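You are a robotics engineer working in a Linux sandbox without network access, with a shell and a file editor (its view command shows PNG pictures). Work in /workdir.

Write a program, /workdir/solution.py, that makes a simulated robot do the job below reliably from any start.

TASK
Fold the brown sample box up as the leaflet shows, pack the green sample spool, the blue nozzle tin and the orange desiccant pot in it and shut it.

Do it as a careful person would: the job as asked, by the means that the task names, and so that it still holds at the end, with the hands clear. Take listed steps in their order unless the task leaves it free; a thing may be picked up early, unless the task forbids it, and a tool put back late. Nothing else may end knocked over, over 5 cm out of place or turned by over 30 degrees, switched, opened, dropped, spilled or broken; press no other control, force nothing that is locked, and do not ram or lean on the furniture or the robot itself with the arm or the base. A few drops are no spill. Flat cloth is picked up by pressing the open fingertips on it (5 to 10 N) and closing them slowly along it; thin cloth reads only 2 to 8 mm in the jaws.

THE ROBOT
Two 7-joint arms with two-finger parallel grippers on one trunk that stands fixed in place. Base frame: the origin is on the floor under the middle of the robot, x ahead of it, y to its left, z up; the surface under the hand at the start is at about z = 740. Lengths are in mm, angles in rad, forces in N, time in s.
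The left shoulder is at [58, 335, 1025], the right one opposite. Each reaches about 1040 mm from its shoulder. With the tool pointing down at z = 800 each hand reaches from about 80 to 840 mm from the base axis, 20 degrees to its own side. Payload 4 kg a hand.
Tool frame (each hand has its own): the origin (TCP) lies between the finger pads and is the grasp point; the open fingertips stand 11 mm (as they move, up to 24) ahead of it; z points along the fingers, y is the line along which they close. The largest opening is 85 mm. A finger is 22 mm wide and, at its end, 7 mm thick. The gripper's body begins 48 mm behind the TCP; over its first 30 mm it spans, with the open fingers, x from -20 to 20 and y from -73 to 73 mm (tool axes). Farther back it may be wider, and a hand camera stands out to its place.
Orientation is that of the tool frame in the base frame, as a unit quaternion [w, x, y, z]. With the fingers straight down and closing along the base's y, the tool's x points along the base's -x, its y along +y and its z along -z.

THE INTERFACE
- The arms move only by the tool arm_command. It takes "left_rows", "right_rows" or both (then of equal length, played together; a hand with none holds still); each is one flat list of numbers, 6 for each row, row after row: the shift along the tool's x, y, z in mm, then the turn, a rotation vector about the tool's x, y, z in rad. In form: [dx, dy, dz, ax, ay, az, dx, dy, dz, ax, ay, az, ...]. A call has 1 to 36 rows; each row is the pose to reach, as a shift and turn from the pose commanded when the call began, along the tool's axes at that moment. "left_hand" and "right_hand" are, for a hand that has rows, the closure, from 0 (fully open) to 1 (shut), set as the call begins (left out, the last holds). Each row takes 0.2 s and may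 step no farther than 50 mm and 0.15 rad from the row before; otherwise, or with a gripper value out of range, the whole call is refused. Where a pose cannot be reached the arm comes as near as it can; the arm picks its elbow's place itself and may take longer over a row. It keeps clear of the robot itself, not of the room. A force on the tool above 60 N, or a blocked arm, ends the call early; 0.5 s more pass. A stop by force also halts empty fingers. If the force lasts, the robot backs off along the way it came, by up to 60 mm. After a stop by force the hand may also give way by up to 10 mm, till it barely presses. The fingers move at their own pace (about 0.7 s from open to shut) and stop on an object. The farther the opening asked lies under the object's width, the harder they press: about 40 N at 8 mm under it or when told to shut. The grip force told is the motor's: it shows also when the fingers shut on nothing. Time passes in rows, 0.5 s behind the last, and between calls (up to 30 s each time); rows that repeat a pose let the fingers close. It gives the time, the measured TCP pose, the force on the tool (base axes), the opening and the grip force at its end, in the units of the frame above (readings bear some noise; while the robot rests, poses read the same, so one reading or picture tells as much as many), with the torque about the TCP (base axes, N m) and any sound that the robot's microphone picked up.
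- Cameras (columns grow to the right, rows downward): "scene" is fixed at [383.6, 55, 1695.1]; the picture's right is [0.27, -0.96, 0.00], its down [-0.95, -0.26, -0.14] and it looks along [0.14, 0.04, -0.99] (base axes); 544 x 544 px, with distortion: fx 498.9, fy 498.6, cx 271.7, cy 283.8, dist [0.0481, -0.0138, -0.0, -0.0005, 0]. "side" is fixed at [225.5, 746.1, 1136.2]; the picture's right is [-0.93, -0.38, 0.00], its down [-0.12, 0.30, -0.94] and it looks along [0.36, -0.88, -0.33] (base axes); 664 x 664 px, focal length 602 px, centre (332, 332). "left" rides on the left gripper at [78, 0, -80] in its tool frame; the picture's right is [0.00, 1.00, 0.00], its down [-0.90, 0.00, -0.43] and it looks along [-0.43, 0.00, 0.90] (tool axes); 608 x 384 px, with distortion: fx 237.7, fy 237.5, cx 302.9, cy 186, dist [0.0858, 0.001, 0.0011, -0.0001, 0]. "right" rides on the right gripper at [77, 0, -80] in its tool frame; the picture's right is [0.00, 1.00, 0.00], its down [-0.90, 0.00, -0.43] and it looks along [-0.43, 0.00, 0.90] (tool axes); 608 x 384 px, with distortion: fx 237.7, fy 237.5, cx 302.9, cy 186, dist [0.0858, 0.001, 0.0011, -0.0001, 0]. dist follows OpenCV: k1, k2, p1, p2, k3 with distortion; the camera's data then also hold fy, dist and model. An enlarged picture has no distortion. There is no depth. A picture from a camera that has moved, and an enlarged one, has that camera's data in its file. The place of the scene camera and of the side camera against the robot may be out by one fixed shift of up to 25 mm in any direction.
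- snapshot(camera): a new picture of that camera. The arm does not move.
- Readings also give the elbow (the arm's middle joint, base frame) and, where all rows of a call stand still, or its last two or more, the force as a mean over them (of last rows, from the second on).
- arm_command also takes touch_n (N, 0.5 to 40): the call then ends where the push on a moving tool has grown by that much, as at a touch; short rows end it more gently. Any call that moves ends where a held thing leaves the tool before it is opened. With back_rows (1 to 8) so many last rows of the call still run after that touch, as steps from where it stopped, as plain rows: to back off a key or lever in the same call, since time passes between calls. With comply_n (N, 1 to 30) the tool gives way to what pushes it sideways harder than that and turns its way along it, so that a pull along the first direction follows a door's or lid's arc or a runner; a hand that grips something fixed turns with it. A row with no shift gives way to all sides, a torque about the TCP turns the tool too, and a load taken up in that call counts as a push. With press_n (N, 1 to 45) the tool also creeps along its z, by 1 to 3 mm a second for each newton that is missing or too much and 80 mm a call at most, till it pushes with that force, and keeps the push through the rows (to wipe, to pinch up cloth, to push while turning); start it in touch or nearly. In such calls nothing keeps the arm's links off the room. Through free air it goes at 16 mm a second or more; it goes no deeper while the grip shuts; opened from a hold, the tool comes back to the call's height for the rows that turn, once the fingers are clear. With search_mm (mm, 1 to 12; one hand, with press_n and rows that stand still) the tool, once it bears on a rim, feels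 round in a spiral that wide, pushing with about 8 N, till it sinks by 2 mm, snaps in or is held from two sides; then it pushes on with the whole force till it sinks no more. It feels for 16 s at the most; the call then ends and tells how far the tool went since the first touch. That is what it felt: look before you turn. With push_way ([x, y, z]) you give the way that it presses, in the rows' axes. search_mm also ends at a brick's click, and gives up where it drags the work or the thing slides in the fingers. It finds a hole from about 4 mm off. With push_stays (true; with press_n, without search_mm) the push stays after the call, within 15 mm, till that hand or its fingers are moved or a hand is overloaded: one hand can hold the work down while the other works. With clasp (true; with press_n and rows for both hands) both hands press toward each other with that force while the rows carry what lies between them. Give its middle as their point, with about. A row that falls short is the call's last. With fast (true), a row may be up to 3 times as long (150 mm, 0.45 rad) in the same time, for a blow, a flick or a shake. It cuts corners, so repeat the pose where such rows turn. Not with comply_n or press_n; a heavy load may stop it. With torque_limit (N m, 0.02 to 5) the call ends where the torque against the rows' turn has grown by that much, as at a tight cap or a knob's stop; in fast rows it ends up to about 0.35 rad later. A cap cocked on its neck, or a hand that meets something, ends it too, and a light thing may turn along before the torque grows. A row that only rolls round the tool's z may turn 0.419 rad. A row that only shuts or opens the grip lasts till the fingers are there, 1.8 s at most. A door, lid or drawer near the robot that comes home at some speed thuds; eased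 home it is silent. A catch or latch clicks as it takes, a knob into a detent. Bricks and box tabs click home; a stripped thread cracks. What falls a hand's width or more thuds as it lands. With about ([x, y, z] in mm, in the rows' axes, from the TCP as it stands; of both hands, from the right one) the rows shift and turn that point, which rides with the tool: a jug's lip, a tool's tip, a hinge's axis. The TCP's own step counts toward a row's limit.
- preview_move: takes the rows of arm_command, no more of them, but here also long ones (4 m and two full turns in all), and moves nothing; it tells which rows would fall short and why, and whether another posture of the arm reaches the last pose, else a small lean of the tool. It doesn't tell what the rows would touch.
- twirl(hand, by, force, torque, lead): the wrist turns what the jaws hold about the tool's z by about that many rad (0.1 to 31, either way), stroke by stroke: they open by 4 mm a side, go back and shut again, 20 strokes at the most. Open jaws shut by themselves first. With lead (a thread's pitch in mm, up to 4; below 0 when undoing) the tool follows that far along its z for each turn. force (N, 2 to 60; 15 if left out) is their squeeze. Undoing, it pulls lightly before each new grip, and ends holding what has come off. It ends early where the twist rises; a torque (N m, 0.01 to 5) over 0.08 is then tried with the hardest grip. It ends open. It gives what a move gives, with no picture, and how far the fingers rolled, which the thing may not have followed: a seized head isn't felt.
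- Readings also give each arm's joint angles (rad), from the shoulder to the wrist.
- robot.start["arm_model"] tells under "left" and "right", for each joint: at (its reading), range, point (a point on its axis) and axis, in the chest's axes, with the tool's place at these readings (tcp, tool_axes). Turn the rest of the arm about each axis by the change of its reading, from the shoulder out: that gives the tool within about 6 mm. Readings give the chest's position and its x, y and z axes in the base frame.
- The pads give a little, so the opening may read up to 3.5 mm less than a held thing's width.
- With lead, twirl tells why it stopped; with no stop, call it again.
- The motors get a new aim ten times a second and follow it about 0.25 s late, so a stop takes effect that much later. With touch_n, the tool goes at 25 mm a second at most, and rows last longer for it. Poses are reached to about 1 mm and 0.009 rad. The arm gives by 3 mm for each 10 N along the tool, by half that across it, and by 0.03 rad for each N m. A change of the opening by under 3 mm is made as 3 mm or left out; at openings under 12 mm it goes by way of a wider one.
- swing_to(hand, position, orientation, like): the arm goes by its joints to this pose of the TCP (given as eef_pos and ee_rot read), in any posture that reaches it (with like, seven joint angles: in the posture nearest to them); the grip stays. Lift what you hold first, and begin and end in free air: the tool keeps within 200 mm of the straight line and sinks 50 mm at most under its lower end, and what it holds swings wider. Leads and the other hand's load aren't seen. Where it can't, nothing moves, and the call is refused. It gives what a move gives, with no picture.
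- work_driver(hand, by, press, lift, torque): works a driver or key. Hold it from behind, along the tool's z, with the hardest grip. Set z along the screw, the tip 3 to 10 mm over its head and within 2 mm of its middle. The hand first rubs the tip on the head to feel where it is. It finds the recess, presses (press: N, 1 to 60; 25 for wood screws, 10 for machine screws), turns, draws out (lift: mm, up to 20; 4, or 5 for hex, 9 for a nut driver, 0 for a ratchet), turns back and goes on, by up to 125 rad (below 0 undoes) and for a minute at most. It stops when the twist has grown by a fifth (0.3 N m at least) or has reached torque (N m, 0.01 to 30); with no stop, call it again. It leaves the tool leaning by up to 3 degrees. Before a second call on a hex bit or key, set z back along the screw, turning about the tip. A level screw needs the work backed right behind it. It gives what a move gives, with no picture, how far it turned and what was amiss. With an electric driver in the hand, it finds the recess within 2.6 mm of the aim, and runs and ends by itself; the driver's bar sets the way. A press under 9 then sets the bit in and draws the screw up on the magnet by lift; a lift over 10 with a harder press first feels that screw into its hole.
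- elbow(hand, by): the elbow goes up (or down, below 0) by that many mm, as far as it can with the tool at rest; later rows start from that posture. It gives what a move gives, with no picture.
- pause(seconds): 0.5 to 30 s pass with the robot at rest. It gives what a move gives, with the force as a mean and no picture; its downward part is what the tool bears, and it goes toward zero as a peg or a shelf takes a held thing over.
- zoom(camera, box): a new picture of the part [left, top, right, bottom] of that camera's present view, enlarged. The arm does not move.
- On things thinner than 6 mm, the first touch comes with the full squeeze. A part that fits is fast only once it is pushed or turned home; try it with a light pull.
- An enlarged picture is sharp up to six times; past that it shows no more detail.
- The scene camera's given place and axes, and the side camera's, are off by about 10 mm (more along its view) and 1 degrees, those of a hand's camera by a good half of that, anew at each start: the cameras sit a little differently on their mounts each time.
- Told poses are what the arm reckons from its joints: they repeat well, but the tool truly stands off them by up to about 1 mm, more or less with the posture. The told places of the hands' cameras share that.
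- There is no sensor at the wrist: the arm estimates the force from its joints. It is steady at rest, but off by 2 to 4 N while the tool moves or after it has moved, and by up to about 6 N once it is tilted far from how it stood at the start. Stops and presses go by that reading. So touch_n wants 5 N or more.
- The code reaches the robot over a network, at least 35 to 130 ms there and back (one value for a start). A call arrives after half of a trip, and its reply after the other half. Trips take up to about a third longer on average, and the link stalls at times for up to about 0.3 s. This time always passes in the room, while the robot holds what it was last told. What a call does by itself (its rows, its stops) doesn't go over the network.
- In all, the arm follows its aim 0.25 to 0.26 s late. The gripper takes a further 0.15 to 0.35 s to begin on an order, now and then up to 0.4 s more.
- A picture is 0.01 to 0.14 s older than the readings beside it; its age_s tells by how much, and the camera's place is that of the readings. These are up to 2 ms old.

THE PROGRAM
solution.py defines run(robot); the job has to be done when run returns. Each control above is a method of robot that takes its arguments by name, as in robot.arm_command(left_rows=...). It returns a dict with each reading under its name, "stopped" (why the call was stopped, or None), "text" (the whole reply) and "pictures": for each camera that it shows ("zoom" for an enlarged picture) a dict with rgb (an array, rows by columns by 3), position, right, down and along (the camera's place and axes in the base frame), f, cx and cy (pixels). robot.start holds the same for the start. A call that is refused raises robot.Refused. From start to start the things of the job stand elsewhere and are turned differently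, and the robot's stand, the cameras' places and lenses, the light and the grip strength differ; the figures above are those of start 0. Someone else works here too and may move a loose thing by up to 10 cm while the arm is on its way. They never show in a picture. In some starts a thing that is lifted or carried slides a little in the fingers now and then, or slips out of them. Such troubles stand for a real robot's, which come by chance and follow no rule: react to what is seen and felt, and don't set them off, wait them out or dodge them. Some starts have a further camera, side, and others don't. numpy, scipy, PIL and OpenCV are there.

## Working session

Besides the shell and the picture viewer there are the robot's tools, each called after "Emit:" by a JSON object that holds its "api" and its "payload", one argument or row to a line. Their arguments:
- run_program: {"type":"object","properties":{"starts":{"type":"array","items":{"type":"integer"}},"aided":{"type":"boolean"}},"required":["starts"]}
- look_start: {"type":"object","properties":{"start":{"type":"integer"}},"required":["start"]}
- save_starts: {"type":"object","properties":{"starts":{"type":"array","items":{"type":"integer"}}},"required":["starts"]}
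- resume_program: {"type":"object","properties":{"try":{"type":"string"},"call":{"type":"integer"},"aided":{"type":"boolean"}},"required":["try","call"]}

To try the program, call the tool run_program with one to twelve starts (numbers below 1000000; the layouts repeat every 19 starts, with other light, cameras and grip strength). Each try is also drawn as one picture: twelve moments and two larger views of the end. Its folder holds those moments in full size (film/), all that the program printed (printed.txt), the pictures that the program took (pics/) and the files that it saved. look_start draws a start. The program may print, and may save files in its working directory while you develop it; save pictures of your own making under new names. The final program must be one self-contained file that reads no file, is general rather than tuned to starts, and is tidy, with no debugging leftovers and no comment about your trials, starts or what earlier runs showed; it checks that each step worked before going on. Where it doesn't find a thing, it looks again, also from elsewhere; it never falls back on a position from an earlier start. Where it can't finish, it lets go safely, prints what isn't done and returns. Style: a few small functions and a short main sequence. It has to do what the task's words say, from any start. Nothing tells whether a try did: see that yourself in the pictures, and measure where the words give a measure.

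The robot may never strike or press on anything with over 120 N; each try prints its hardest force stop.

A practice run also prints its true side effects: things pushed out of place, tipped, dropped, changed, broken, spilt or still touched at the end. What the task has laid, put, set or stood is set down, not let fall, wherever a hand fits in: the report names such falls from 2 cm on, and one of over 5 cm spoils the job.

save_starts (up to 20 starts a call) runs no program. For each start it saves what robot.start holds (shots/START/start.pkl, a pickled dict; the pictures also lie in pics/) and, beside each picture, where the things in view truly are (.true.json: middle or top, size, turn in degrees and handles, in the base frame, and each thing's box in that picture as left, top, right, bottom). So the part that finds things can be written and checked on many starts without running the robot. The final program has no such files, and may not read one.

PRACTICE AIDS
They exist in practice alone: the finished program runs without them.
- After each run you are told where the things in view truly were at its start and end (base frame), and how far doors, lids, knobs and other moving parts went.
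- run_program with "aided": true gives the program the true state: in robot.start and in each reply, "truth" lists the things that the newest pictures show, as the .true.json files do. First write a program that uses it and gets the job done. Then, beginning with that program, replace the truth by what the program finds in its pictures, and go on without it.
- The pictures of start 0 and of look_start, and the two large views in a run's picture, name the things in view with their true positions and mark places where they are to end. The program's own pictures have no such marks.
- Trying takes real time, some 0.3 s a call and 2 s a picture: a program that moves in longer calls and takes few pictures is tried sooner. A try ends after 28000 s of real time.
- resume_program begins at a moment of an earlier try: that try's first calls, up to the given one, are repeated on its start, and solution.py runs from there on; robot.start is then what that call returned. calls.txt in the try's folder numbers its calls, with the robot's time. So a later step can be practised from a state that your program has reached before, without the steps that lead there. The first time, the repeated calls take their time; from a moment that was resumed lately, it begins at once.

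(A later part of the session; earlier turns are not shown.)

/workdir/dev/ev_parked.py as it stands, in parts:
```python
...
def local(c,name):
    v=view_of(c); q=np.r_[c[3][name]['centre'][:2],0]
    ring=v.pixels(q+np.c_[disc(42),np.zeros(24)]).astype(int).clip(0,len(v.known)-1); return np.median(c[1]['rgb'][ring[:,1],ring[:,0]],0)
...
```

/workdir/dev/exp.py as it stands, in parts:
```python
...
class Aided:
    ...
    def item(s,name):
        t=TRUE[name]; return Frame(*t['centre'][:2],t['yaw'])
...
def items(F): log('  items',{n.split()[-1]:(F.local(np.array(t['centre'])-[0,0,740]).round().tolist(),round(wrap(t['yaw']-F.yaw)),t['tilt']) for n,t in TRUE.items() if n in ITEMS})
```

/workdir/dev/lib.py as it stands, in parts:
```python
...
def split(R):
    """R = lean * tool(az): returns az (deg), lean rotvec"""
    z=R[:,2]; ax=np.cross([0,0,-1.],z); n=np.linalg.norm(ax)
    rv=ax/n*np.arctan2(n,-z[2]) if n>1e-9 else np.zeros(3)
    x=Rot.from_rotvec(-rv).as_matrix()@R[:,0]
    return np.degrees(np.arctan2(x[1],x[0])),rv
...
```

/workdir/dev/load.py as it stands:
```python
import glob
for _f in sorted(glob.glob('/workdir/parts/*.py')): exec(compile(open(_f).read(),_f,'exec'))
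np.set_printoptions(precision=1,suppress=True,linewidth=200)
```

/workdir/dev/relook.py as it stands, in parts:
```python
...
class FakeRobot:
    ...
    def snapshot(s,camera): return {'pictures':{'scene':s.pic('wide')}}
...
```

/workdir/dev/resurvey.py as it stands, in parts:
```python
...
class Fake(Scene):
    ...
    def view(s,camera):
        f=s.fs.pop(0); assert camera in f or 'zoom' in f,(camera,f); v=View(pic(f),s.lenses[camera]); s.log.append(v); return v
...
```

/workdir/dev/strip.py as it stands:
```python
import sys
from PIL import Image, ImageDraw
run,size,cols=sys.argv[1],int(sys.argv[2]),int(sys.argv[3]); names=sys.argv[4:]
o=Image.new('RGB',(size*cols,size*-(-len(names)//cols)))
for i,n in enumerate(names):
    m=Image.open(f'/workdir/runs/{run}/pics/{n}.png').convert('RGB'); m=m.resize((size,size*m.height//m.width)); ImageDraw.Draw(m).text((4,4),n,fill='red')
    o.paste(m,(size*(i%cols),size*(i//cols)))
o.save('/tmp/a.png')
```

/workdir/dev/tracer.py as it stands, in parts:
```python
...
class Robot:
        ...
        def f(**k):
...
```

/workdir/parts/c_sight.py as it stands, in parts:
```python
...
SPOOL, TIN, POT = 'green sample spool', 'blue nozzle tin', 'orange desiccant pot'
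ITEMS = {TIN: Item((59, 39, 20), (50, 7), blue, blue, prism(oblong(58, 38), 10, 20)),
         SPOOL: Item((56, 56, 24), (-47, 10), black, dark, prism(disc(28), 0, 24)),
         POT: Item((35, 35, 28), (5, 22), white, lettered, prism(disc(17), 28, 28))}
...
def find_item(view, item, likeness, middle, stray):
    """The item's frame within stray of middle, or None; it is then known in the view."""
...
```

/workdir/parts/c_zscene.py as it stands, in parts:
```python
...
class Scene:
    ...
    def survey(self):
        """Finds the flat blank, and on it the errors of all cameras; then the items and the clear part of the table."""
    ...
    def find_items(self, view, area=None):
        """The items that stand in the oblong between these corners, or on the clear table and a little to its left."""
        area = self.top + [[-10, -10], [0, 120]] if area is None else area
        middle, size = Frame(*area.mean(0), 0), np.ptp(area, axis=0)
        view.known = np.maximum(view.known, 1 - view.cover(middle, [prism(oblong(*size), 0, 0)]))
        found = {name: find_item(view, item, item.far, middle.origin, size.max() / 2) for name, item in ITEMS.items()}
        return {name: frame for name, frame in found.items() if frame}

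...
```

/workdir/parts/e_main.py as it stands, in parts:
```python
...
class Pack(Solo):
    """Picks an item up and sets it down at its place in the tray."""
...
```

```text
truly, parts that move: brown sample box left back ear turns from 90 (shut) to 0 (open) degrees: 0 at the start, -59 to 146 on the way, 89.3 at the end; brown sample box left lid wing turns from 90 (shut) to 0 (open) degrees: 0 at the start, 0 to 160.3 on the way, 94.2 at the end; brown sample box back wall turns from 90 (shut) to 0 (open) degrees: -0 at the start, -0.2 to 90.7 on the way, 87 at the end; brown sample box lid turns from 90 (shut) to 0 (open) degrees: 0 at the start, -0.1 to 94.2 on the way, 94.2 at the end; brown sample box left side turns from 90 (shut) to 0 (open) degrees: 0 at the start, 0 to 154.5 on the way, 90.7 at the end; brown sample box lid flap turns from 90 (shut) to 0 (open) degrees: 0 at the start, 0 to 104.5 on the way, 85.1 at the end; brown sample box right lid wing turns from 90 (shut) to 0 (open) degrees: 0 at the start, 0 to 167.7 on the way, 90.2 at the end; brown sample box inner wall turns from 90 (shut) to 0 (open) degrees: 0 at the start, 0 to 109.1 on the way, 88.2 at the end
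The box is folded, packed and shut.

start 105: the program ran to its end; ended at 703 s after 365 calls; force stops 0; side effects: none; picture: runs/137_start105/film.png
truly, at the start (base frame, mm): brown sample box middle [417.0, 4.0, 741.0], turned -88.0 degrees; green sample spool middle [490.0, 235.0, 752.0], turned 70.0 degrees; brown sample box inside top [419.0, 4.0, 743.0], turned -88.0 degrees; blue nozzle tin middle [339.0, -200.0, 750.0], turned 106.0 degrees; orange desiccant pot middle [449.0, -205.0, 754.0], turned -25.0 degrees; brown sample box right back ear middle [510.0, -105.0, 741.0], turned to 0.0 degrees (shut 90.0, open 0.0); brown sample box right side middle [421.0, -108.0, 741.0], turned to 0.0 degrees (shut 90.0, open 0.0); brown sample box right lid wing middle [597.0, -92.0, 741.0], turned to 0.0 degrees (shut 90.0, open 0.0); brown sample box left side middle [413.0, 116.0, 741.0], turned to 0.0 degrees (shut 90.0, open 0.0); brown sample box right front ear middle [329.0, -111.0, 741.0], turned to -0.0 degrees (shut 90.0, open 0.0); brown sample box left back ear middle [502.0, 119.0, 741.0], turned to 0.0 degrees (shut 90.0, open 0.0); brown sample box left front ear middle [322.0, 113.0, 741.0], turned to -0.0 degrees (shut 90.0, open 0.0); brown sample box back wall middle [507.0, 7.0, 741.0], turned to -0.0 degrees (shut 90.0, open 0.0); brown sample box left lid wing middle [590.0, 112.0, 741.0], turned to 0.0 degrees (shut 90.0, open 0.0); brown sample box front wall middle [327.0, 1.0, 741.0], turned to -0.0 degrees (shut 90.0, open 0.0); brown sample box lid middle [591.0, 10.0, 741.0], turned to -0.0 degrees (shut 90.0, open 0.0)
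truly, at the end (base frame, mm): brown sample box middle [492.0, -45.0, 741.0], turned 1.0 degrees; green sample spool middle [445.0, -34.0, 755.0], turned 157.0 degrees; brown sample box inside top [492.0, -43.0, 743.0], turned 1.0 degrees; blue nozzle tin middle [542.0, -37.0, 753.0], turned 90.0 degrees; orange desiccant pot middle [500.0, -22.0, 757.0], turned 66.0 degrees; yellow cloth middle [513.0, 529.0, 758.0], its own corners [[441.0, 599.0, 743.0], [511.0, 522.0, 743.0], [638.0, 484.0, 743.0], [444.0, 516.0, 743.0]], 25% lying open; planet carrier middle [569.0, -546.0, 758.0], turned -81.0 degrees; brown sample box left front ear middle [427.0, -112.0, 762.0], turned to 89.5 degrees (shut 90.0, open 0.0); brown sample box wall top middle [493.0, -111.0, 782.0], turned to 91.3 degrees (shut 90.0, open 0.0); brown sample box front wall middle [493.0, -114.0, 762.0], turned to 89.3 degrees (shut 90.0, open 0.0); ring gear middle [529.0, -672.0, 754.0], turned -108.0 degrees; brown sample box inner wall middle [493.0, -107.0, 762.0], turned to 87.7 degrees (shut 90.0, open 0.0); brown sample box lid flap middle [493.0, -103.0, 764.0], turned to 85.5 degrees (shut 90.0, open 0.0); brown sample box left side middle [401.0, -47.0, 762.0], turned to 90.0 degrees (shut 90.0, open 0.0); brown sample box right front ear middle [559.0, -110.0, 762.0], turned to 89.5 degrees (shut 90.0, open 0.0); brown sample box left lid wing middle [405.0, -42.0, 766.0], turned to 90.2 degrees (shut 90.0, open 0.0)
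truly, parts that move: brown sample box right back ear turns from 90 (shut) to 0 (open) degrees: 0 at the start, -55.6 to 146.7 on the way, 89.3 at the end; brown sample box right side turns from 90 (shut) to 0 (open) degrees: 0 at the start, 0 to 153.6 on the way, 90.2 at the end; brown sample box right lid wing turns from 90 (shut) to 0 (open) degrees: 0 at the start, 0 to 162 on the way, 94.9 at the end; brown sample box left side turns from 90 (shut) to 0 (open) degrees: 0 at the start, 0 to 154.9 on the way, 90 at the end; brown sample box right front ear turns from 90 (shut) to 0 (open) degrees: -0 at the start, -55.7 to 144.8 on the way, 89.5 at the end; brown sample box left back ear turns from 90 (shut) to 0 (open) degrees: 0 at the start, -60 to 148.9 on the way, 89.3 at the end; brown sample box left front ear turns from 90 (shut) to 0 (open) degrees: -0 at the start, -60.1 to 148.8 on the way, 89.5 at the end; brown sample box back wall turns from 90 (shut) to 0 (open) degrees: -0 at the start, -0.6 to 90.7 on the way, 86.9 at the end
The box is folded, packed and shut.

start 106: the program ran to its end; ended at 646 s after 349 calls; force stops 0; side effects: none; picture: runs/137_start106/film.png
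truly, at the start (base frame, mm): brown sample box middle [530.0, -15.0, 741.0], turned -107.0 degrees; green sample spool middle [443.0, 282.0, 752.0], turned -112.0 degrees; brown sample box inside top [532.0, -15.0, 743.0], turned -107.0 degrees; blue nozzle tin middle [447.0, -209.0, 750.0], turned 177.0 degrees; orange desiccant pot middle [569.0, -226.0, 754.0], turned 66.0 degrees; brown sample box left front ear middle [475.0, 119.0, 741.0], turned to -0.0 degrees (shut 90.0, open 0.0); brown sample box wall top middle [421.0, 18.0, 741.0], turned to -0.0 degrees (shut 90.0, open 0.0); brown sample box inner wall middle [399.0, 25.0, 741.0], turned to 0.0 degrees (shut 90.0, open 0.0); brown sample box front wall middle [444.0, 11.0, 741.0], turned to -0.0 degrees (shut 90.0, open 0.0); brown sample box left side middle [563.0, 93.0, 741.0], turned to 0.0 degrees (shut 90.0, open 0.0); brown sample box right side middle [497.0, -122.0, 741.0], turned to 0.0 degrees (shut 90.0, open 0.0); brown sample box right back ear middle [583.0, -148.0, 741.0], turned to 0.0 degrees (shut 90.0, open 0.0); brown sample box right front ear middle [410.0, -95.0, 741.0], turned to -0.0 degrees (shut 90.0, open 0.0); brown sample box left back ear middle [648.0, 66.0, 741.0], turned to 0.0 degrees (shut 90.0, open 0.0); brown sample box back wall middle [616.0, -41.0, 741.0], turned to -0.0 degrees (shut 90.0, open 0.0); brown sample box right lid wing middle [670.0, -164.0, 741.0], turned to 0.0 degrees (shut 90.0, open 0.0)
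truly, at the end (base frame, mm): brown sample box middle [490.0, -42.0, 741.0], turned 0.0 degrees; green sample spool middle [444.0, -32.0, 755.0], turned -54.0 degrees; brown sample box inside top [490.0, -41.0, 743.0], turned 0.0 degrees; blue nozzle tin middle [539.0, -39.0, 753.0], turned -91.0 degrees; orange desiccant pot middle [494.0, -22.0, 757.0], turned 170.0 degrees; brown sample box left front ear middle [424.0, -108.0, 762.0], turned to 89.5 degrees (shut 90.0, open 0.0); yellow cloth middle [612.0, 529.0, 758.0], its own corners [[541.0, 600.0, 743.0], [611.0, 522.0, 743.0], [737.0, 484.0, 743.0], [544.0, 516.0, 743.0]], 25% lying open; brown sample box wall top middle [490.0, -108.0, 782.0], turned to 91.5 degrees (shut 90.0, open 0.0); brown sample box front wall middle [490.0, -112.0, 762.0], turned to 89.3 degrees (shut 90.0, open 0.0); brown sample box inner wall middle [490.0, -105.0, 762.0], turned to 87.5 degrees (shut 90.0, open 0.0); brown sample box lid flap middle [490.0, -100.0, 766.0], turned to 86.0 degrees (shut 90.0, open 0.0); brown sample box right front ear middle [556.0, -108.0, 762.0], turned to 89.5 degrees (shut 90.0, open 0.0); brown sample box left side middle [398.0, -43.0, 762.0], turned to 89.8 degrees (shut 90.0, open 0.0); brown sample box left lid wing middle [403.0, -38.0, 767.0], turned to 90.3 degrees (shut 90.0, open 0.0); planet carrier middle [669.0, -546.0, 758.0], turned -81.0 degrees; brown sample box lid middle [490.0, -35.0, 782.0], turned to 93.4 degrees (shut 90.0, open 0.0)
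truly, parts that move: brown sample box left front ear turns from 90 (shut) to 0 (open) degrees: -0 at the start, -55.1 to 142.2 on the way, 89.5 at the end; brown sample box wall top turns from 90 (shut) to 0 (open) degrees: -0 at the start, -0.1 to 97.8 on the way, 91.5 at the end; brown sample box inner wall turns from 90 (shut) to 0 (open) degrees: 0 at the start, 0 to 108.8 on the way, 87.5 at the end; brown sample box front wall turns from 90 (shut) to 0 (open) degrees: -0 at the start, -0.2 to 90.8 on the way, 89.3 at the end; brown sample box left side turns from 90 (shut) to 0 (open) degrees: 0 at the start, 0 to 153.5 on the way, 89.8 at the end; brown sample box right side turns from 90 (shut) to 0 (open) degrees: 0 at the start, 0 to 152.8 on the way, 90.2 at the end; brown sample box right back ear turns from 90 (shut) to 0 (open) degrees: 0 at the start, -52.8 to 149 on the way, 89.3 at the end; brown sample box right front ear turns from 90 (shut) to 0 (open) degrees: -0 at the start, -52.8 to 145.6 on the way, 89.5 at the end
The box is folded, packed and shut.

start 107: the program ran to its end; ended at 716 s after 381 calls; force stops 1, the hardest at 60 N; side effects: none; picture: runs/137_start107/film.png
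truly, at the start (base frame, mm): brown sample box middle [520.0, 80.0, 741.0], turned -94.0 degrees; green sample spool middle [473.0, 338.0, 752.0], turned -23.0 degrees; brown sample box inside top [521.0, 80.0, 743.0], turned -94.0 degrees; blue nozzle tin middle [523.0, -150.0, 750.0], turned -20.0 degrees; orange desiccant pot middle [645.0, -144.0, 754.0], turned -12.0 degrees; brown sample box right side middle [511.0, -32.0, 741.0], turned to 0.0 degrees (shut 90.0, open 0.0); brown sample box right back ear middle [600.0, -38.0, 741.0], turned to 0.0 degrees (shut 90.0, open 0.0); brown sample box right front ear middle [420.0, -25.0, 741.0], turned to -0.0 degrees (shut 90.0, open 0.0); brown sample box right lid wing middle [688.0, -35.0, 741.0], turned to 0.0 degrees (shut 90.0, open 0.0); brown sample box back wall middle [609.0, 73.0, 741.0], turned to -0.0 degrees (shut 90.0, open 0.0); brown sample box left front ear middle [437.0, 198.0, 741.0], turned to -0.0 degrees (shut 90.0, open 0.0); brown sample box front wall middle [430.0, 86.0, 741.0], turned to -0.0 degrees (shut 90.0, open 0.0); brown sample box left side middle [528.0, 192.0, 741.0], turned to 0.0 degrees (shut 90.0, open 0.0); brown sample box wall top middle [406.0, 88.0, 741.0], turned to -0.0 degrees (shut 90.0, open 0.0); brown sample box lid middle [693.0, 67.0, 741.0], turned to -0.0 degrees (shut 90.0, open 0.0); brown sample box inner wall middle [383.0, 90.0, 741.0], turned to -0.0 degrees (shut 90.0, open 0.0)
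truly, at the end (base frame, mm): brown sample box middle [510.0, -50.0, 741.0], turned 1.0 degrees; green sample spool middle [466.0, -40.0, 755.0], turned 66.0 degrees; brown sample box inside top [510.0, -48.0, 743.0], turned 1.0 degrees; blue nozzle tin middle [562.0, -43.0, 753.0], turned 89.0 degrees; orange desiccant pot middle [643.0, -145.0, 757.0], turned 90.0 degrees; brown sample box left front ear middle [445.0, -117.0, 762.0], turned to 89.5 degrees (shut 90.0, open 0.0); brown sample box wall top middle [511.0, -116.0, 782.0], turned to 91.5 degrees (shut 90.0, open 0.0); brown sample box front wall middle [511.0, -119.0, 762.0], turned to 89.3 degrees (shut 90.0, open 0.0); brown sample box inner wall middle [511.0, -112.0, 762.0], turned to 87.6 degrees (shut 90.0, open 0.0); brown sample box lid flap middle [511.0, -107.0, 766.0], turned to 86.1 degrees (shut 90.0, open 0.0); brown sample box left side middle [418.0, -51.0, 762.0], turned to 89.8 degrees (shut 90.0, open 0.0); brown sample box left lid wing middle [423.0, -47.0, 767.0], turned to 90.2 degrees (shut 90.0, open 0.0); brown sample box right front ear middle [576.0, -114.0, 762.0], turned to 89.5 degrees (shut 90.0, open 0.0); yellow cloth middle [662.0, 579.0, 758.0], its own corners [[591.0, 650.0, 743.0], [661.0, 572.0, 743.0], [787.0, 534.0, 743.0], [594.0, 566.0, 743.0]], 25% lying open; brown sample box lid middle [509.0, -42.0, 782.0], turned to 93.2 degrees (shut 90.0, open 0.0); ring gear middle [679.0, -622.0, 754.0], turned -108.0 degrees
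truly, parts that move: brown sample box right side turns from 90 (shut) to 0 (open) degrees: 0 at the start, 0 to 151.5 on the way, 90.3 at the end; brown sample box right back ear turns from 90 (shut) to 0 (open) degrees: 0 at the start, -48.2 to 151.1 on the way, 89.3 at the end; brown sample box right front ear turns from 90 (shut) to 0 (open) degrees: -0 at the start, -48.3 to 144.4 on the way, 89.5 at the end; brown sample box right lid wing turns from 90 (shut) to 0 (open) degrees: 0 at the start, 0 to 161.4 on the way, 94.7 at the end; brown sample box back wall turns from 90 (shut) to 0 (open) degrees: -0 at the start, -0.4 to 90.7 on the way, 86.9 at the end; brown sample box left front ear turns from 90 (shut) to 0 (open) degrees: -0 at the start, -57.7 to 142.2 on the way, 89.5 at the end; brown sample box front wall turns from 90 (shut) to 0 (open) degrees: -0 at the start, -0.1 to 90.8 on the way, 89.3 at the end; brown sample box left side turns from 90 (shut) to 0 (open) degrees: 0 at the start, 0 to 154.2 on the way, 89.8 at the end
Side: stopped in row 2 (right hand): the force on the tool passed its limit at 60 N (the readings are from after the stop); the commanded pose is now the measured one
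Pack: the orange desiccant pot is not in the fingers
The box is folded, packed and shut.

start 108: the program ran to its end; ended at 728 s after 399 calls; force stops 0; side effects: none; picture: runs/137_start108/film.png
truly, at the start (base frame, mm): brown sample box middle [610.0, 81.0, 741.0], turned 90.0 degrees; green sample spool middle [614.0, 296.0, 752.0], turned -156.0 degrees; brown sample box inside top [609.0, 81.0, 743.0], turned 90.0 degrees; blue nozzle tin middle [452.0, -97.0, 750.0], turned -45.0 degrees; orange desiccant pot middle [634.0, -103.0, 754.0], turned 87.0 degrees; brown sample box left back ear middle [521.0, -31.0, 741.0], turned to 0.0 degrees (shut 90.0, open 0.0); brown sample box left lid wing middle [433.0, -21.0, 741.0], turned to 0.0 degrees (shut 90.0, open 0.0); brown sample box left side middle [610.0, -32.0, 741.0], turned to 0.0 degrees (shut 90.0, open 0.0); brown sample box right lid wing middle [434.0, 184.0, 741.0], turned to 0.0 degrees (shut 90.0, open 0.0); brown sample box left front ear middle [701.0, -32.0, 741.0], turned to -0.0 degrees (shut 90.0, open 0.0); brown sample box right back ear middle [522.0, 193.0, 741.0], turned to 0.0 degrees (shut 90.0, open 0.0); brown sample box lid middle [436.0, 81.0, 741.0], turned to -0.0 degrees (shut 90.0, open 0.0); brown sample box lid flap middle [356.0, 82.0, 741.0], turned to -0.0 degrees (shut 90.0, open 0.0); brown sample box back wall middle [521.0, 81.0, 741.0], turned to -0.0 degrees (shut 90.0, open 0.0); planet carrier middle [669.0, -446.0, 758.0], turned -81.0 degrees; brown sample box right side middle [611.0, 193.0, 741.0], turned to 0.0 degrees (shut 90.0, open 0.0)
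truly, at the end (base frame, mm): brown sample box middle [489.0, -40.0, 741.0], turned 1.0 degrees; green sample spool middle [443.0, -31.0, 755.0], turned 115.0 degrees; brown sample box inside top [489.0, -38.0, 743.0], turned 1.0 degrees; blue nozzle tin middle [540.0, -31.0, 753.0], turned -91.0 degrees; orange desiccant pot middle [493.0, -18.0, 757.0], turned -12.0 degrees; brown sample box left front ear middle [424.0, -106.0, 762.0], turned to 89.5 degrees (shut 90.0, open 0.0); brown sample box wall top middle [490.0, -106.0, 783.0], turned to 88.0 degrees (shut 90.0, open 0.0); brown sample box front wall middle [490.0, -109.0, 762.0], turned to 89.3 degrees (shut 90.0, open 0.0); brown sample box inner wall middle [490.0, -102.0, 763.0], turned to 91.0 degrees (shut 90.0, open 0.0); brown sample box lid flap middle [490.0, -98.0, 764.0], turned to 86.4 degrees (shut 90.0, open 0.0); planet carrier middle [669.0, -446.0, 758.0], turned -81.0 degrees; brown sample box right front ear middle [556.0, -105.0, 762.0], turned to 89.5 degrees (shut 90.0, open 0.0); yellow cloth middle [613.0, 629.0, 758.0], its own corners [[541.0, 699.0, 743.0], [611.0, 622.0, 743.0], [738.0, 584.0, 743.0], [544.0, 616.0, 743.0]], 25% lying open; brown sample box left side middle [398.0, -41.0, 762.0], turned to 89.2 degrees (shut 90.0, open 0.0); brown sample box left lid wing middle [402.0, -36.0, 766.0], turned to 89.3 degrees (shut 90.0, open 0.0); brown sample box lid middle [489.0, -33.0, 781.0], turned to 93.3 degrees (shut 90.0, open 0.0)
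truly, parts that move: brown sample box left back ear turns from 90 (shut) to 0 (open) degrees: 0 at the start, -54.2 to 140.7 on the way, 89.3 at the end; brown sample box left lid wing turns from 90 (shut) to 0 (open) degrees: 0 at the start, 0 to 158.7 on the way, 89.3 at the end; brown sample box left side turns from 90 (shut) to 0 (open) degrees: 0 at the start, 0 to 153.2 on the way, 89.2 at the end; brown sample box right lid wing turns from 90 (shut) to 0 (open) degrees: 0 at the start, 0 to 165.4 on the way, 97.3 at the end; brown sample box left front ear turns from 90 (shut) to 0 (open) degrees: -0 at the start, -54.3 to 140.9 on the way, 89.5 at the end; brown sample box right back ear turns from 90 (shut) to 0 (open) degrees: 0 at the start, -56.3 to 144 on the way, 89.4 at the end; brown sample box lid turns from 90 (shut) to 0 (open) degrees: -0 at the start, -7.9 to 93.3 on the way, 93.3 at the end; brown sample box lid flap turns from 90 (shut) to 0 (open) degrees: -0 at the start, -0 to 104.3 on the way, 86.4 at the end
The box is folded, packed and shut.
```

```bash
cd /workdir && ls runs/137_start107/pics | grep png | tr '\n' ' '; echo; grep -n -i "stopped\|force" runs/137_start107/calls.txt | head; sed -n 25,60p runs/137_start107/calls.txt | cut -c1-150
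```

```text
000_left.png 000_right.png 000_scene.png 000_side.png 003_scene.png 004_zoom.png 006_left.png 009_left.png 013_left.png 017_right.png 019_right.png 023_right.png 026_scene.png 027_zoom.png 038_scene.png 060_scene.png 061_zoom.png 066_scene.png 087_scene.png 088_zoom.png 092_scene.png 111_scene.png 112_zoom.png 116_scene.png 133_scene.png 134_zoom.png 138_scene.png 154_scene.png 155_zoom.png 159_scene.png 179_scene.png 180_zoom.png 187_scene.png 206_scene.png 207_zoom.png 211_left.png 215_scene.png 219_scene.png 220_zoom.png 225_left.png 229_scene.png 233_scene.png 234_zoom.png 246_right.png 251_scene.png 252_zoom.png 253_scene.png 255_left.png 257_left.png 260_left.png 263_right.png 265_right.png 269_right.png 283_scene.png 289_scene.png 290_zoom.png 298_scene.png 316_scene.png 317_zoom.png 321_scene.png 339_scene.png 340_zoom.png 344_scene.png 365_scene.png 366_zoom.png 372_scene.png 388_scene.png 389_zoom.png 394_scene.png 406_scene.png 407_zoom.png 410_scene.png 413_scene.png 414_zoom.png 
25 46.7 s preview_move
26 51.1 s preview_move
27 55.9 s preview_move
28 61.4 s arm_command
29 62.2 s arm_command
30 62.2 s snapshot
31 63.7 s arm_command
32 69.0 s arm_command
33 70.4 s arm_command
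34 71.3 s arm_command
35 73.3 s arm_command
36 74.5 s arm_command
37 75.7 s arm_command
38 76.6 s arm_command
39 77.6 s arm_command
40 79.7 s arm_command
41 80.8 s arm_command
42 82.0 s arm_command
43 82.9 s arm_command
44 84.3 s arm_command
45 87.0 s arm_command
46 88.5 s arm_command
47 91.9 s arm_command
48 92.0 s snapshot
49 92.4 s zoom
50 93.1 s preview_move
51 96.8 s arm_command
52 98.3 s arm_command
53 98.4 s snapshot
54 99.8 s arm_command
55 102.5 s arm_command
56 103.9 s arm_command
57 104.8 s arm_command
58 106.8 s arm_command
59 108.6 s arm_command
60 111.1 s pause
```

View /workdir/runs/137_start107/film.png

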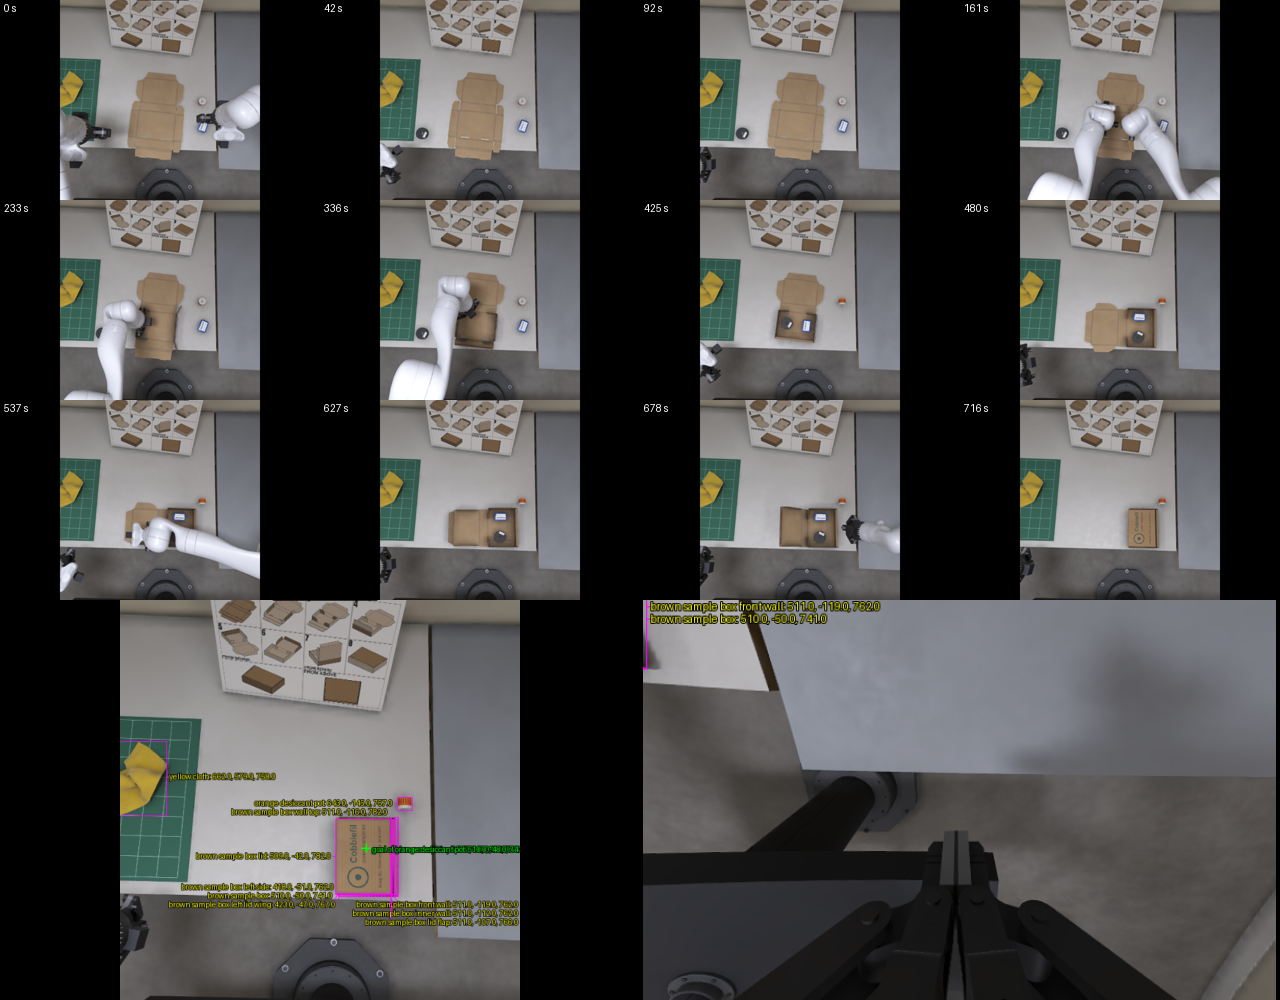

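```bash
cd /workdir && python3 dev/strip.py 137_start107 530 3 233_scene 246_right 251_scene 263_right 265_right 269_right; awk '$2>395 && $2<470' runs/137_start107/calls.txt | tr '\n' ';'
```

```text
195 395.1 s arm_command;196 396.9 s arm_command;197 396.9 s snapshot;198 398.1 s arm_command;199 400.0 s arm_command;200 403.9 s arm_command;201 404.0 s snapshot;202 405.4 s arm_command;203 406.8 s arm_command;204 409.8 s arm_command;205 409.8 s snapshot;206 410.1 s zoom;207 411.1 s preview_move;208 411.1 s preview_move;209 411.2 s preview_move;210 411.2 s preview_move;211 411.3 s preview_move;212 411.4 s preview_move;213 411.4 s preview_move;214 411.5 s preview_move;215 411.5 s preview_move;216 415.8 s arm_command;217 416.8 s arm_command;218 416.9 s snapshot;219 418.8 s arm_command;220 420.3 s arm_command;221 421.7 s arm_command;222 424.6 s arm_command;223 424.7 s snapshot;224 425.0 s zoom;225 425.2 s snapshot;226 427.8 s arm_command;227 427.9 s snapshot;228 429.6 s arm_command;229 429.7 s snapshot;230 434.4 s arm_command;231 435.8 s arm_command;232 435.9 s snapshot;233 438.5 s arm_command;234 441.3 s arm_command;235 441.4 s snapshot;236 443.9 s arm_command;237 443.9 s snapshot;238 448.7 s arm_command;239 450.1 s arm_command;240 450.1 s snapshot;241 453.6 s arm_command;242 454.3 s preview_move;243 454.4 s preview_move;244 455.8 s preview_move;245 455.8 s preview_move;246 457.1 s preview_move;247 457.1 s preview_move;248 458.3 s preview_move;249 458.4 s preview_move;250 459.5 s preview_move;251 459.6 s preview_move;252 467.5 s arm_command;253 469.0 s arm_command;254 469.1 s snapshot;
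```

View /tmp/a.png

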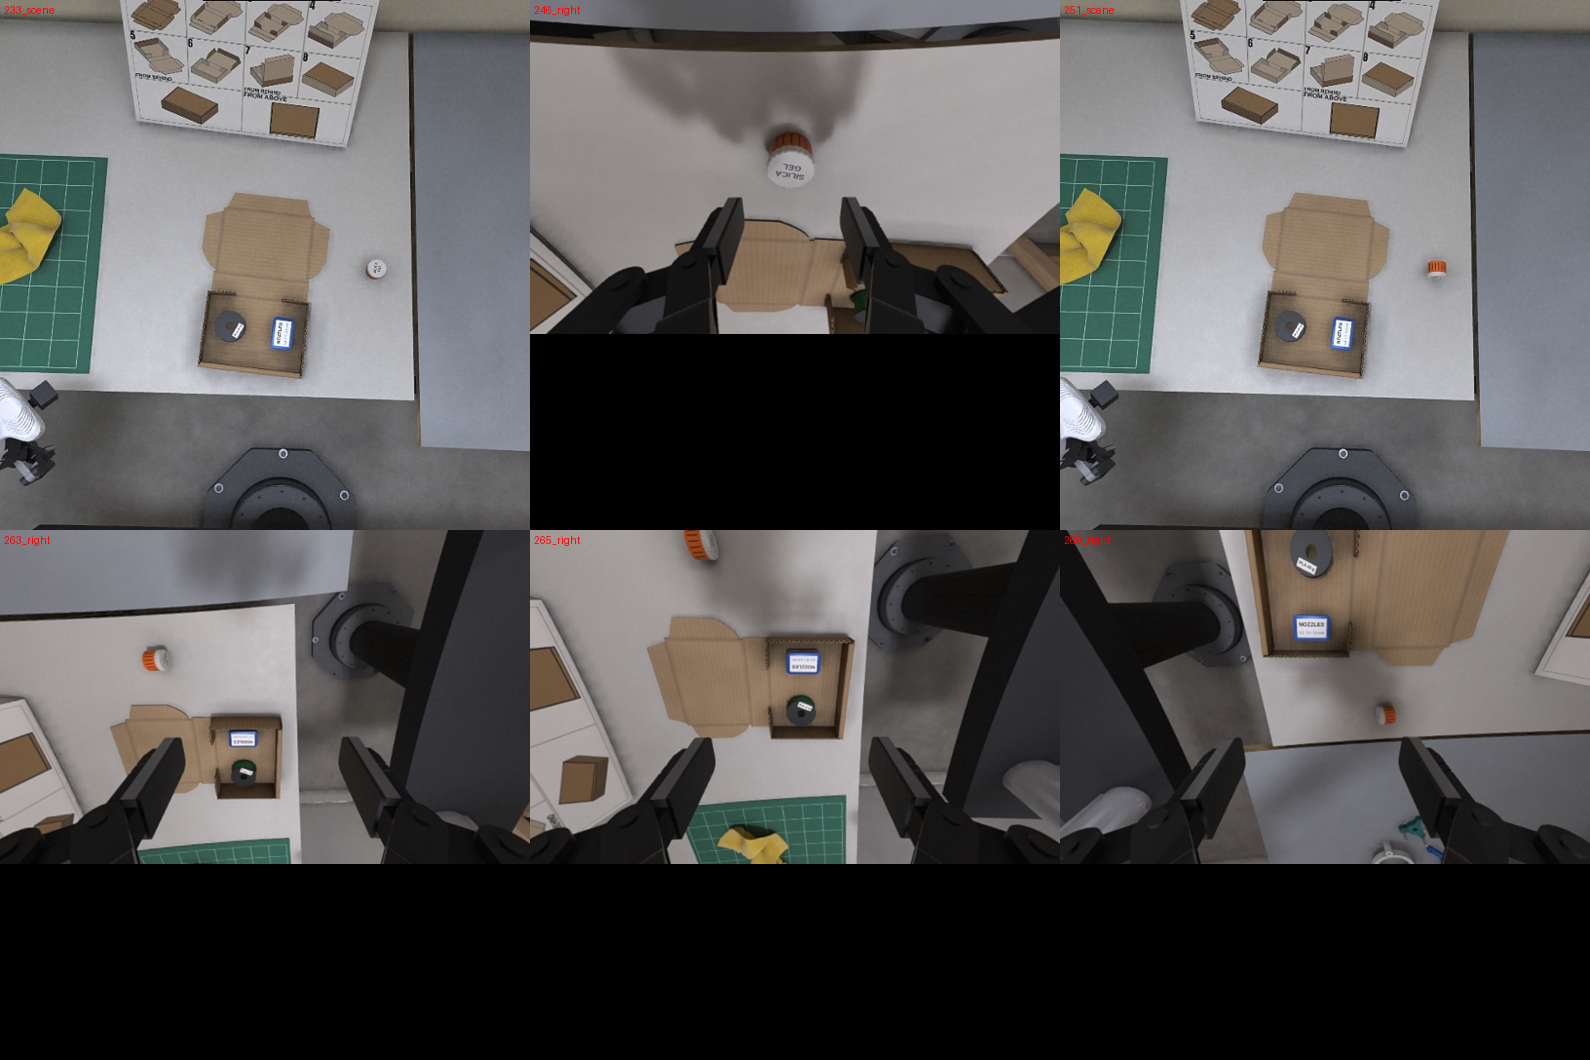

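```bash
cd /workdir && cat dev/tracer.py | head -70; cat > /tmp/d.py <<'P'
import sys; sys.path.insert(0,'/workdir/dev')
from resurvey import *
F=Fake('137_start107'); F.survey()
F.bends={'left side':88,'right side':88,'left front ear':86,'left back ear':86,'right front ear':86,'right back ear':86,'front wall': 90, 'wall top': 84, 'inner wall': 96}
def upto(n):
    while int(F.fs[0].split('/')[-1].split('_')[0])<n: F.fs.pop(0)
for look in (206,219,233):
    upto(look); F.look(); print(look,F.box.origin.round(1),round(F.box.yaw,1),{n:f.origin.round(1) for n,f in F.items.items()})
F.stowed={SPOOL,TIN}
n=[0]
def allows(p):
    n[0]+=1; print(n[0],p.hand,round(p.cost,1),p.path[0].round(1)); return n[0]==9
F.allows=allows
P=Pack(F,POT,False); print(P.path.round(1))
upto(246); v=F.view('right'); print(v.picture['position'],v.picture['along'],v.picture['right'],v.error)
for st in (14,26):
    v.known*=0; it=find_item(v,ITEMS[POT],lettered,P.item.origin,st); print(st,it and it.origin)
upto(251); F.look(); print({n:f.origin.round(1) for n,f in F.items.items()})
for n,c in ((253,'scene'),(255,'left'),(257,'left'),(260,'left'),(263,'right'),(265,'right'),(269,'right')):
    upto(n); v=F.view(c)
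    if c!='scene':
        h,w=v.known.shape; v.known[h*3//5:, abs(np.linspace(-1,1,w))>0.28]=1
    print(n,{n:F.box.local(f.origin).round(1) for n,f in F.find_items(v).items()})
P
python3 /tmp/d.py
```

```text
"""Runs the real program with logging against the truth (when aided)."""
import load
from exp import *
import time,traceback,json
N=[0]; LAST={}
def tb():
    b=TRUE.get('brown sample box'); return b and Frame(*b['centre'][:2],b['yaw'])
NAMES={'lid flap':'flap','left lid wing':'left wing','right lid wing':'right wing'}
def true_bends(): return {NAMES.get(n,n):t['now'] for n,t in TRUE.items() if 'now' in t}
class Robot:
    def __init__(s,r): s.r=r; s.start=r.start; s.Refused=r.Refused; take(r.start); s.clock=0; s.n=0
    def __getattr__(s,name):
        def f(**k):
            r=getattr(s.r,name)(**k); s.n+=1; LAST['new']=take(r) if name in('snapshot','zoom') else {}; s.clock=r.get('clock',s.clock)
            if name in('snapshot','zoom'): c='zoom' if name=='zoom' else k['camera']; LAST[c]=r['pictures'][c]; LAST[c+'_new']=LAST['new']
            if name=='preview_move' and 'short by' in r['text']: log('   preview',len(k),LAST.get('room'),re.findall('.*short by.*',r['text'])[0][:150])
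            if name=='swing_to': log(f'   ! #{s.n} swing',k['hand'],np.array(r[k['hand']+'_joint angles']),f't{s.clock:.0f}')
            for hd in HANDS:
                J=r.get(hd+'_joint angles')
                if J is not None:
                    if (J[1]<0)!=LAST.get(hd+'flip',False): log(f'   ! #{s.n} {hd} j2 now {J[1]:.2f}',np.array(J),r[hd+'_eef_pos'],r[hd+'_elbow'])
                    LAST[hd+'flip']=J[1]<0
                    if name=='arm_command': print(s.n,hd,*J,*r[hd+'_eef_pos'],*r[hd+'_ee_rot'],*r[hd+'_elbow'],file=open('joints.txt','a'))
            h=re.findall('heard:.*',r['text'])
            if r.get('stopped') or h or ('short by' in r['text'] and name!='preview_move'): log(f"   t{s.clock:.0f} #{s.n}",(r.get('stopped') or '')[:70],*h,*[x[:120] for x in re.findall('.*short by.*',r['text'])])
            return r
        return f
def pack(p): return {**p,'rgb':cv2.imencode('.png',p['rgb'])[1]}
def state(S): return dict(box=np.r_[S.box.origin[:2],S.box.yaw],bends=dict(S.bends),top=S.top,stowed=set(S.stowed),items={n:np.r_[f.origin[:2],f.yaw] for n,f in S.items.items()},lenses={c:(l.error.copy(),l.white) for c,l in S.lenses.items()},aim={h:a.copy() for h,a in S.arms.aim.items()})
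def install():
    look=Scene.look
    def look2(S,aims={}):
        before=state(S); t=time.time()
        try: look(S,aims)
        finally:
            R=S.arms.robot; T=tb(); B=true_bends(); new=set(LAST.get('scene_new',{}))|set(LAST.get('zoom_new',{})); new={NAMES.get(n,n) for n in new}
            pickle.dump(dict(before=before,after=state(S),aims=aims,wide=pack(LAST['scene']),close=pack(LAST.get('zoom',LAST['scene'])),true=dict(TRUE),new=new),open(f'look{R.n:03d}.pkl','wb'))
            d=lambda f,g:np.r_[g.local(f.origin)[:2],wrap(f.yaw-g.yaw)]
            msg=f'  look t{R.clock:.0f} #{R.n} box {np.r_[S.box.origin[:2],S.box.yaw]}'
            if T: msg+=f' err {d(S.box,T)} '+' '.join(f"{short(n)}={B[n]:.0f}"+(f'~{S.bends[n]:.0f}' if n in aims else '') for n in B if n in aims or (abs(B[n])>1.5 and abs(B[n]-LAST.get('B',{}).get(n,0))>4))
            else: msg+=' '+' '.join(f'{short(n)}~{S.bends[n]:.0f}' for n in aims)
            LAST['B']=B
            for n in ITEMS:
                f=S.items.get(n); t=TRUE.get(n)
                if not f: msg+=f' NO {n[-4:]}'
                elif t and np.linalg.norm(f.origin[:2]-t['centre'][:2])>5: msg+=f" {n[-4:]} off {f.origin[:2]-t['centre'][:2]}"
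                if t and t.get('tilt',0)>10: msg+=f" {n[-4:]} tilt {t['tilt']}"
            log(msg)
    Scene.look=look2
    att=load.attempt
    def att2(S,step):
        log(type(step).__name__,getattr(step,'name',''),step.hand,f'{step.cost:.0f}',step.choice if step.choice is not None else '',*(['room',LAST['room'][0]] if isinstance(step,Team) else []))
        ok=att(S,step)
        if not ok: log('  NOT DONE')
        if isinstance(step,Pack) and tb() and step.name in TRUE: log('   at',tb().local(np.array(TRUE[step.name]['centre'])-[0,0,740]))
        if isinstance(step,(Shut,Seat)) and tb(): log('   END',' '.join(f"{short(n)}={t['now']:.0f}"+(f"@{t['centre'][2]-740:.0f}" if short(n) in('flap','lid') else '') for n,t in TRUE.items() if 'now' in t and short(n) in ('flap','lid','bw','top','iw','LLW','RLW')))
        return ok
    load.attempt=att2
    fi=load.find_item
    def fi2(view,item,lk,middle,stray):
        f=fi(view,item,lk,middle,stray)
        if stray<20:
            n=[n for n in ITEMS if ITEMS[n] is item][0]; t=TRUE.get(n)
            view.known=0*view.known; log('   hover',round(match(view,lk,[item.shape],f.origin if f else middle,2 if f else 14,[f.yaw if f else 0])[1],2),f and (f.origin[:2]-middle[:2]),t and f and f.origin[:2]-t['centre'][:2])
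        return f
    load.find_item=fi2
    bp=load.best_pair
    def bp2(*a):
        r=bp(*a); LAST['room']=r[2] and (round(r[1]),r[2].hand,r[2].path[0].round(),r[3].path[0].round()); return r
    load.best_pair=bp2
206 [513.5  78.2   0. ] -94.6 {'blue nozzle tin': array([ 521. , -149.2,    0. ]), 'green sample spool': array([473. , 336.8,   0. ]), 'orange desiccant pot': array([ 643. , -143.2,    0. ])}
219 [513.6  78.5   0. ] -94.7 {'blue nozzle tin': array([ 521. , -149.2,    0. ]), 'green sample spool': array([527. , 124.8,   0. ]), 'orange desiccant pot': array([ 643. , -143.2,    0. ])}
233 [514.2  80.2   0. ] -95.1 {'blue nozzle tin': array([517. ,  28.8,   0. ]), 'green sample spool': array([527. , 124.8,   0. ]), 'orange desiccant pot': array([ 643. , -143.2,    0. ])}
1 right 7.5 [ 643.4 -141.7    6.4   75.    -3.1  -11.6]
2 right 7.5 [ 643.8 -141.8    6.4   60.    -6.   -10.4]
3 right 7.7 [ 643.  -141.6    6.4   90.    -0.   -12. ]
4 right 7.7 [ 644.1 -142.1    6.4   45.    -8.5   -8.5]
5 right 7.9 [ 644.4 -142.4    6.4   30.   -10.4   -6. ]
6 right 8.0 [ 644.5 -142.8    6.4   15.   -11.6   -3.1]
7 right 8.2 [ 644.6 -143.2    6.4    0.   -12.     0. ]
8 right 8.4 [ 644.5 -143.7    6.4  -15.   -11.6    3.1]
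9 right 8.9 [ 643.  -141.6    6.4  -90.    -0.   -12. ]
[[ 643.  -141.6    6.4  -90.    -0.   -12. ]
 [ 643.  -141.6   55.4  -90.    -0.   -12. ]
 [ 628.2   64.9   55.4  -91.7   -0.4  -12. ]
 [ 538.6   72.9   55.4  -93.4   -0.7  -12. ]
 [ 535.8   74.8   55.4  -95.1   -1.1  -12. ]
 [ 535.8   74.8    9.4  -95.1   -1.1  -12. ]]
[ 642.3 -239.6  882. ] [ 0.   0.6 -0.8] [-1.  0.  0.] [ 0.1 -0.3  0.1  0.3 -4.3 -0. ]
14 [ 643.  -147.2    0. ]
26 [ 643.  -147.2    0. ]
{'blue nozzle tin': array([517. ,  28.8,   0. ]), 'green sample spool': array([527. , 124.8,   0. ])}
253 {'blue nozzle tin': array([49.2,  7.4,  0. ]), 'green sample spool': array([-47.3,   9.5,   0. ])}
255 {'green sample spool': array([-49.4,  11.4,   0. ])}
257 {'blue nozzle tin': array([47.1,  9.2,  0. ]), 'green sample spool': array([-51.4,  11.2,   0. ])}
260 {'blue nozzle tin': array([49.2,  7.4,  0. ]), 'green sample spool': array([-47.3,   9.5,   0. ])}
263 {'green sample spool': array([-49.3,   9.4,   0. ]), 'orange desiccant pot': array([51.7,  1.5,  0. ])}
265 {'blue nozzle tin': array([49.1,  9.4,  0. ]), 'green sample spool': array([-47.3,   9.5,   0. ])}
269 {'blue nozzle tin': array([51.2,  7.5,  0. ]), 'green sample spool': array([-47.3,   9.5,   0. ])}
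```

```bash
cd /workdir && cat > solution.py <<'P'
import numpy as np
def run(robot):
    def show(r):
        print({k:r[k] for k in r if k.startswith('right_') and 'joint' not in k and 'elbow' not in k}, r.get('stopped'))
        for t in r.get('truth',[]):
            if 'pot' in str(t.get('name')): print(t)
    show(robot.start)
    show(robot.snapshot(camera='right'))
    r=robot.arm_command(right_rows=[0.]*12,right_hand=1-29/85); show(r); print(r['text'][-400:])
    show(robot.snapshot(camera='right'))
P
```

```text
(no output)
```

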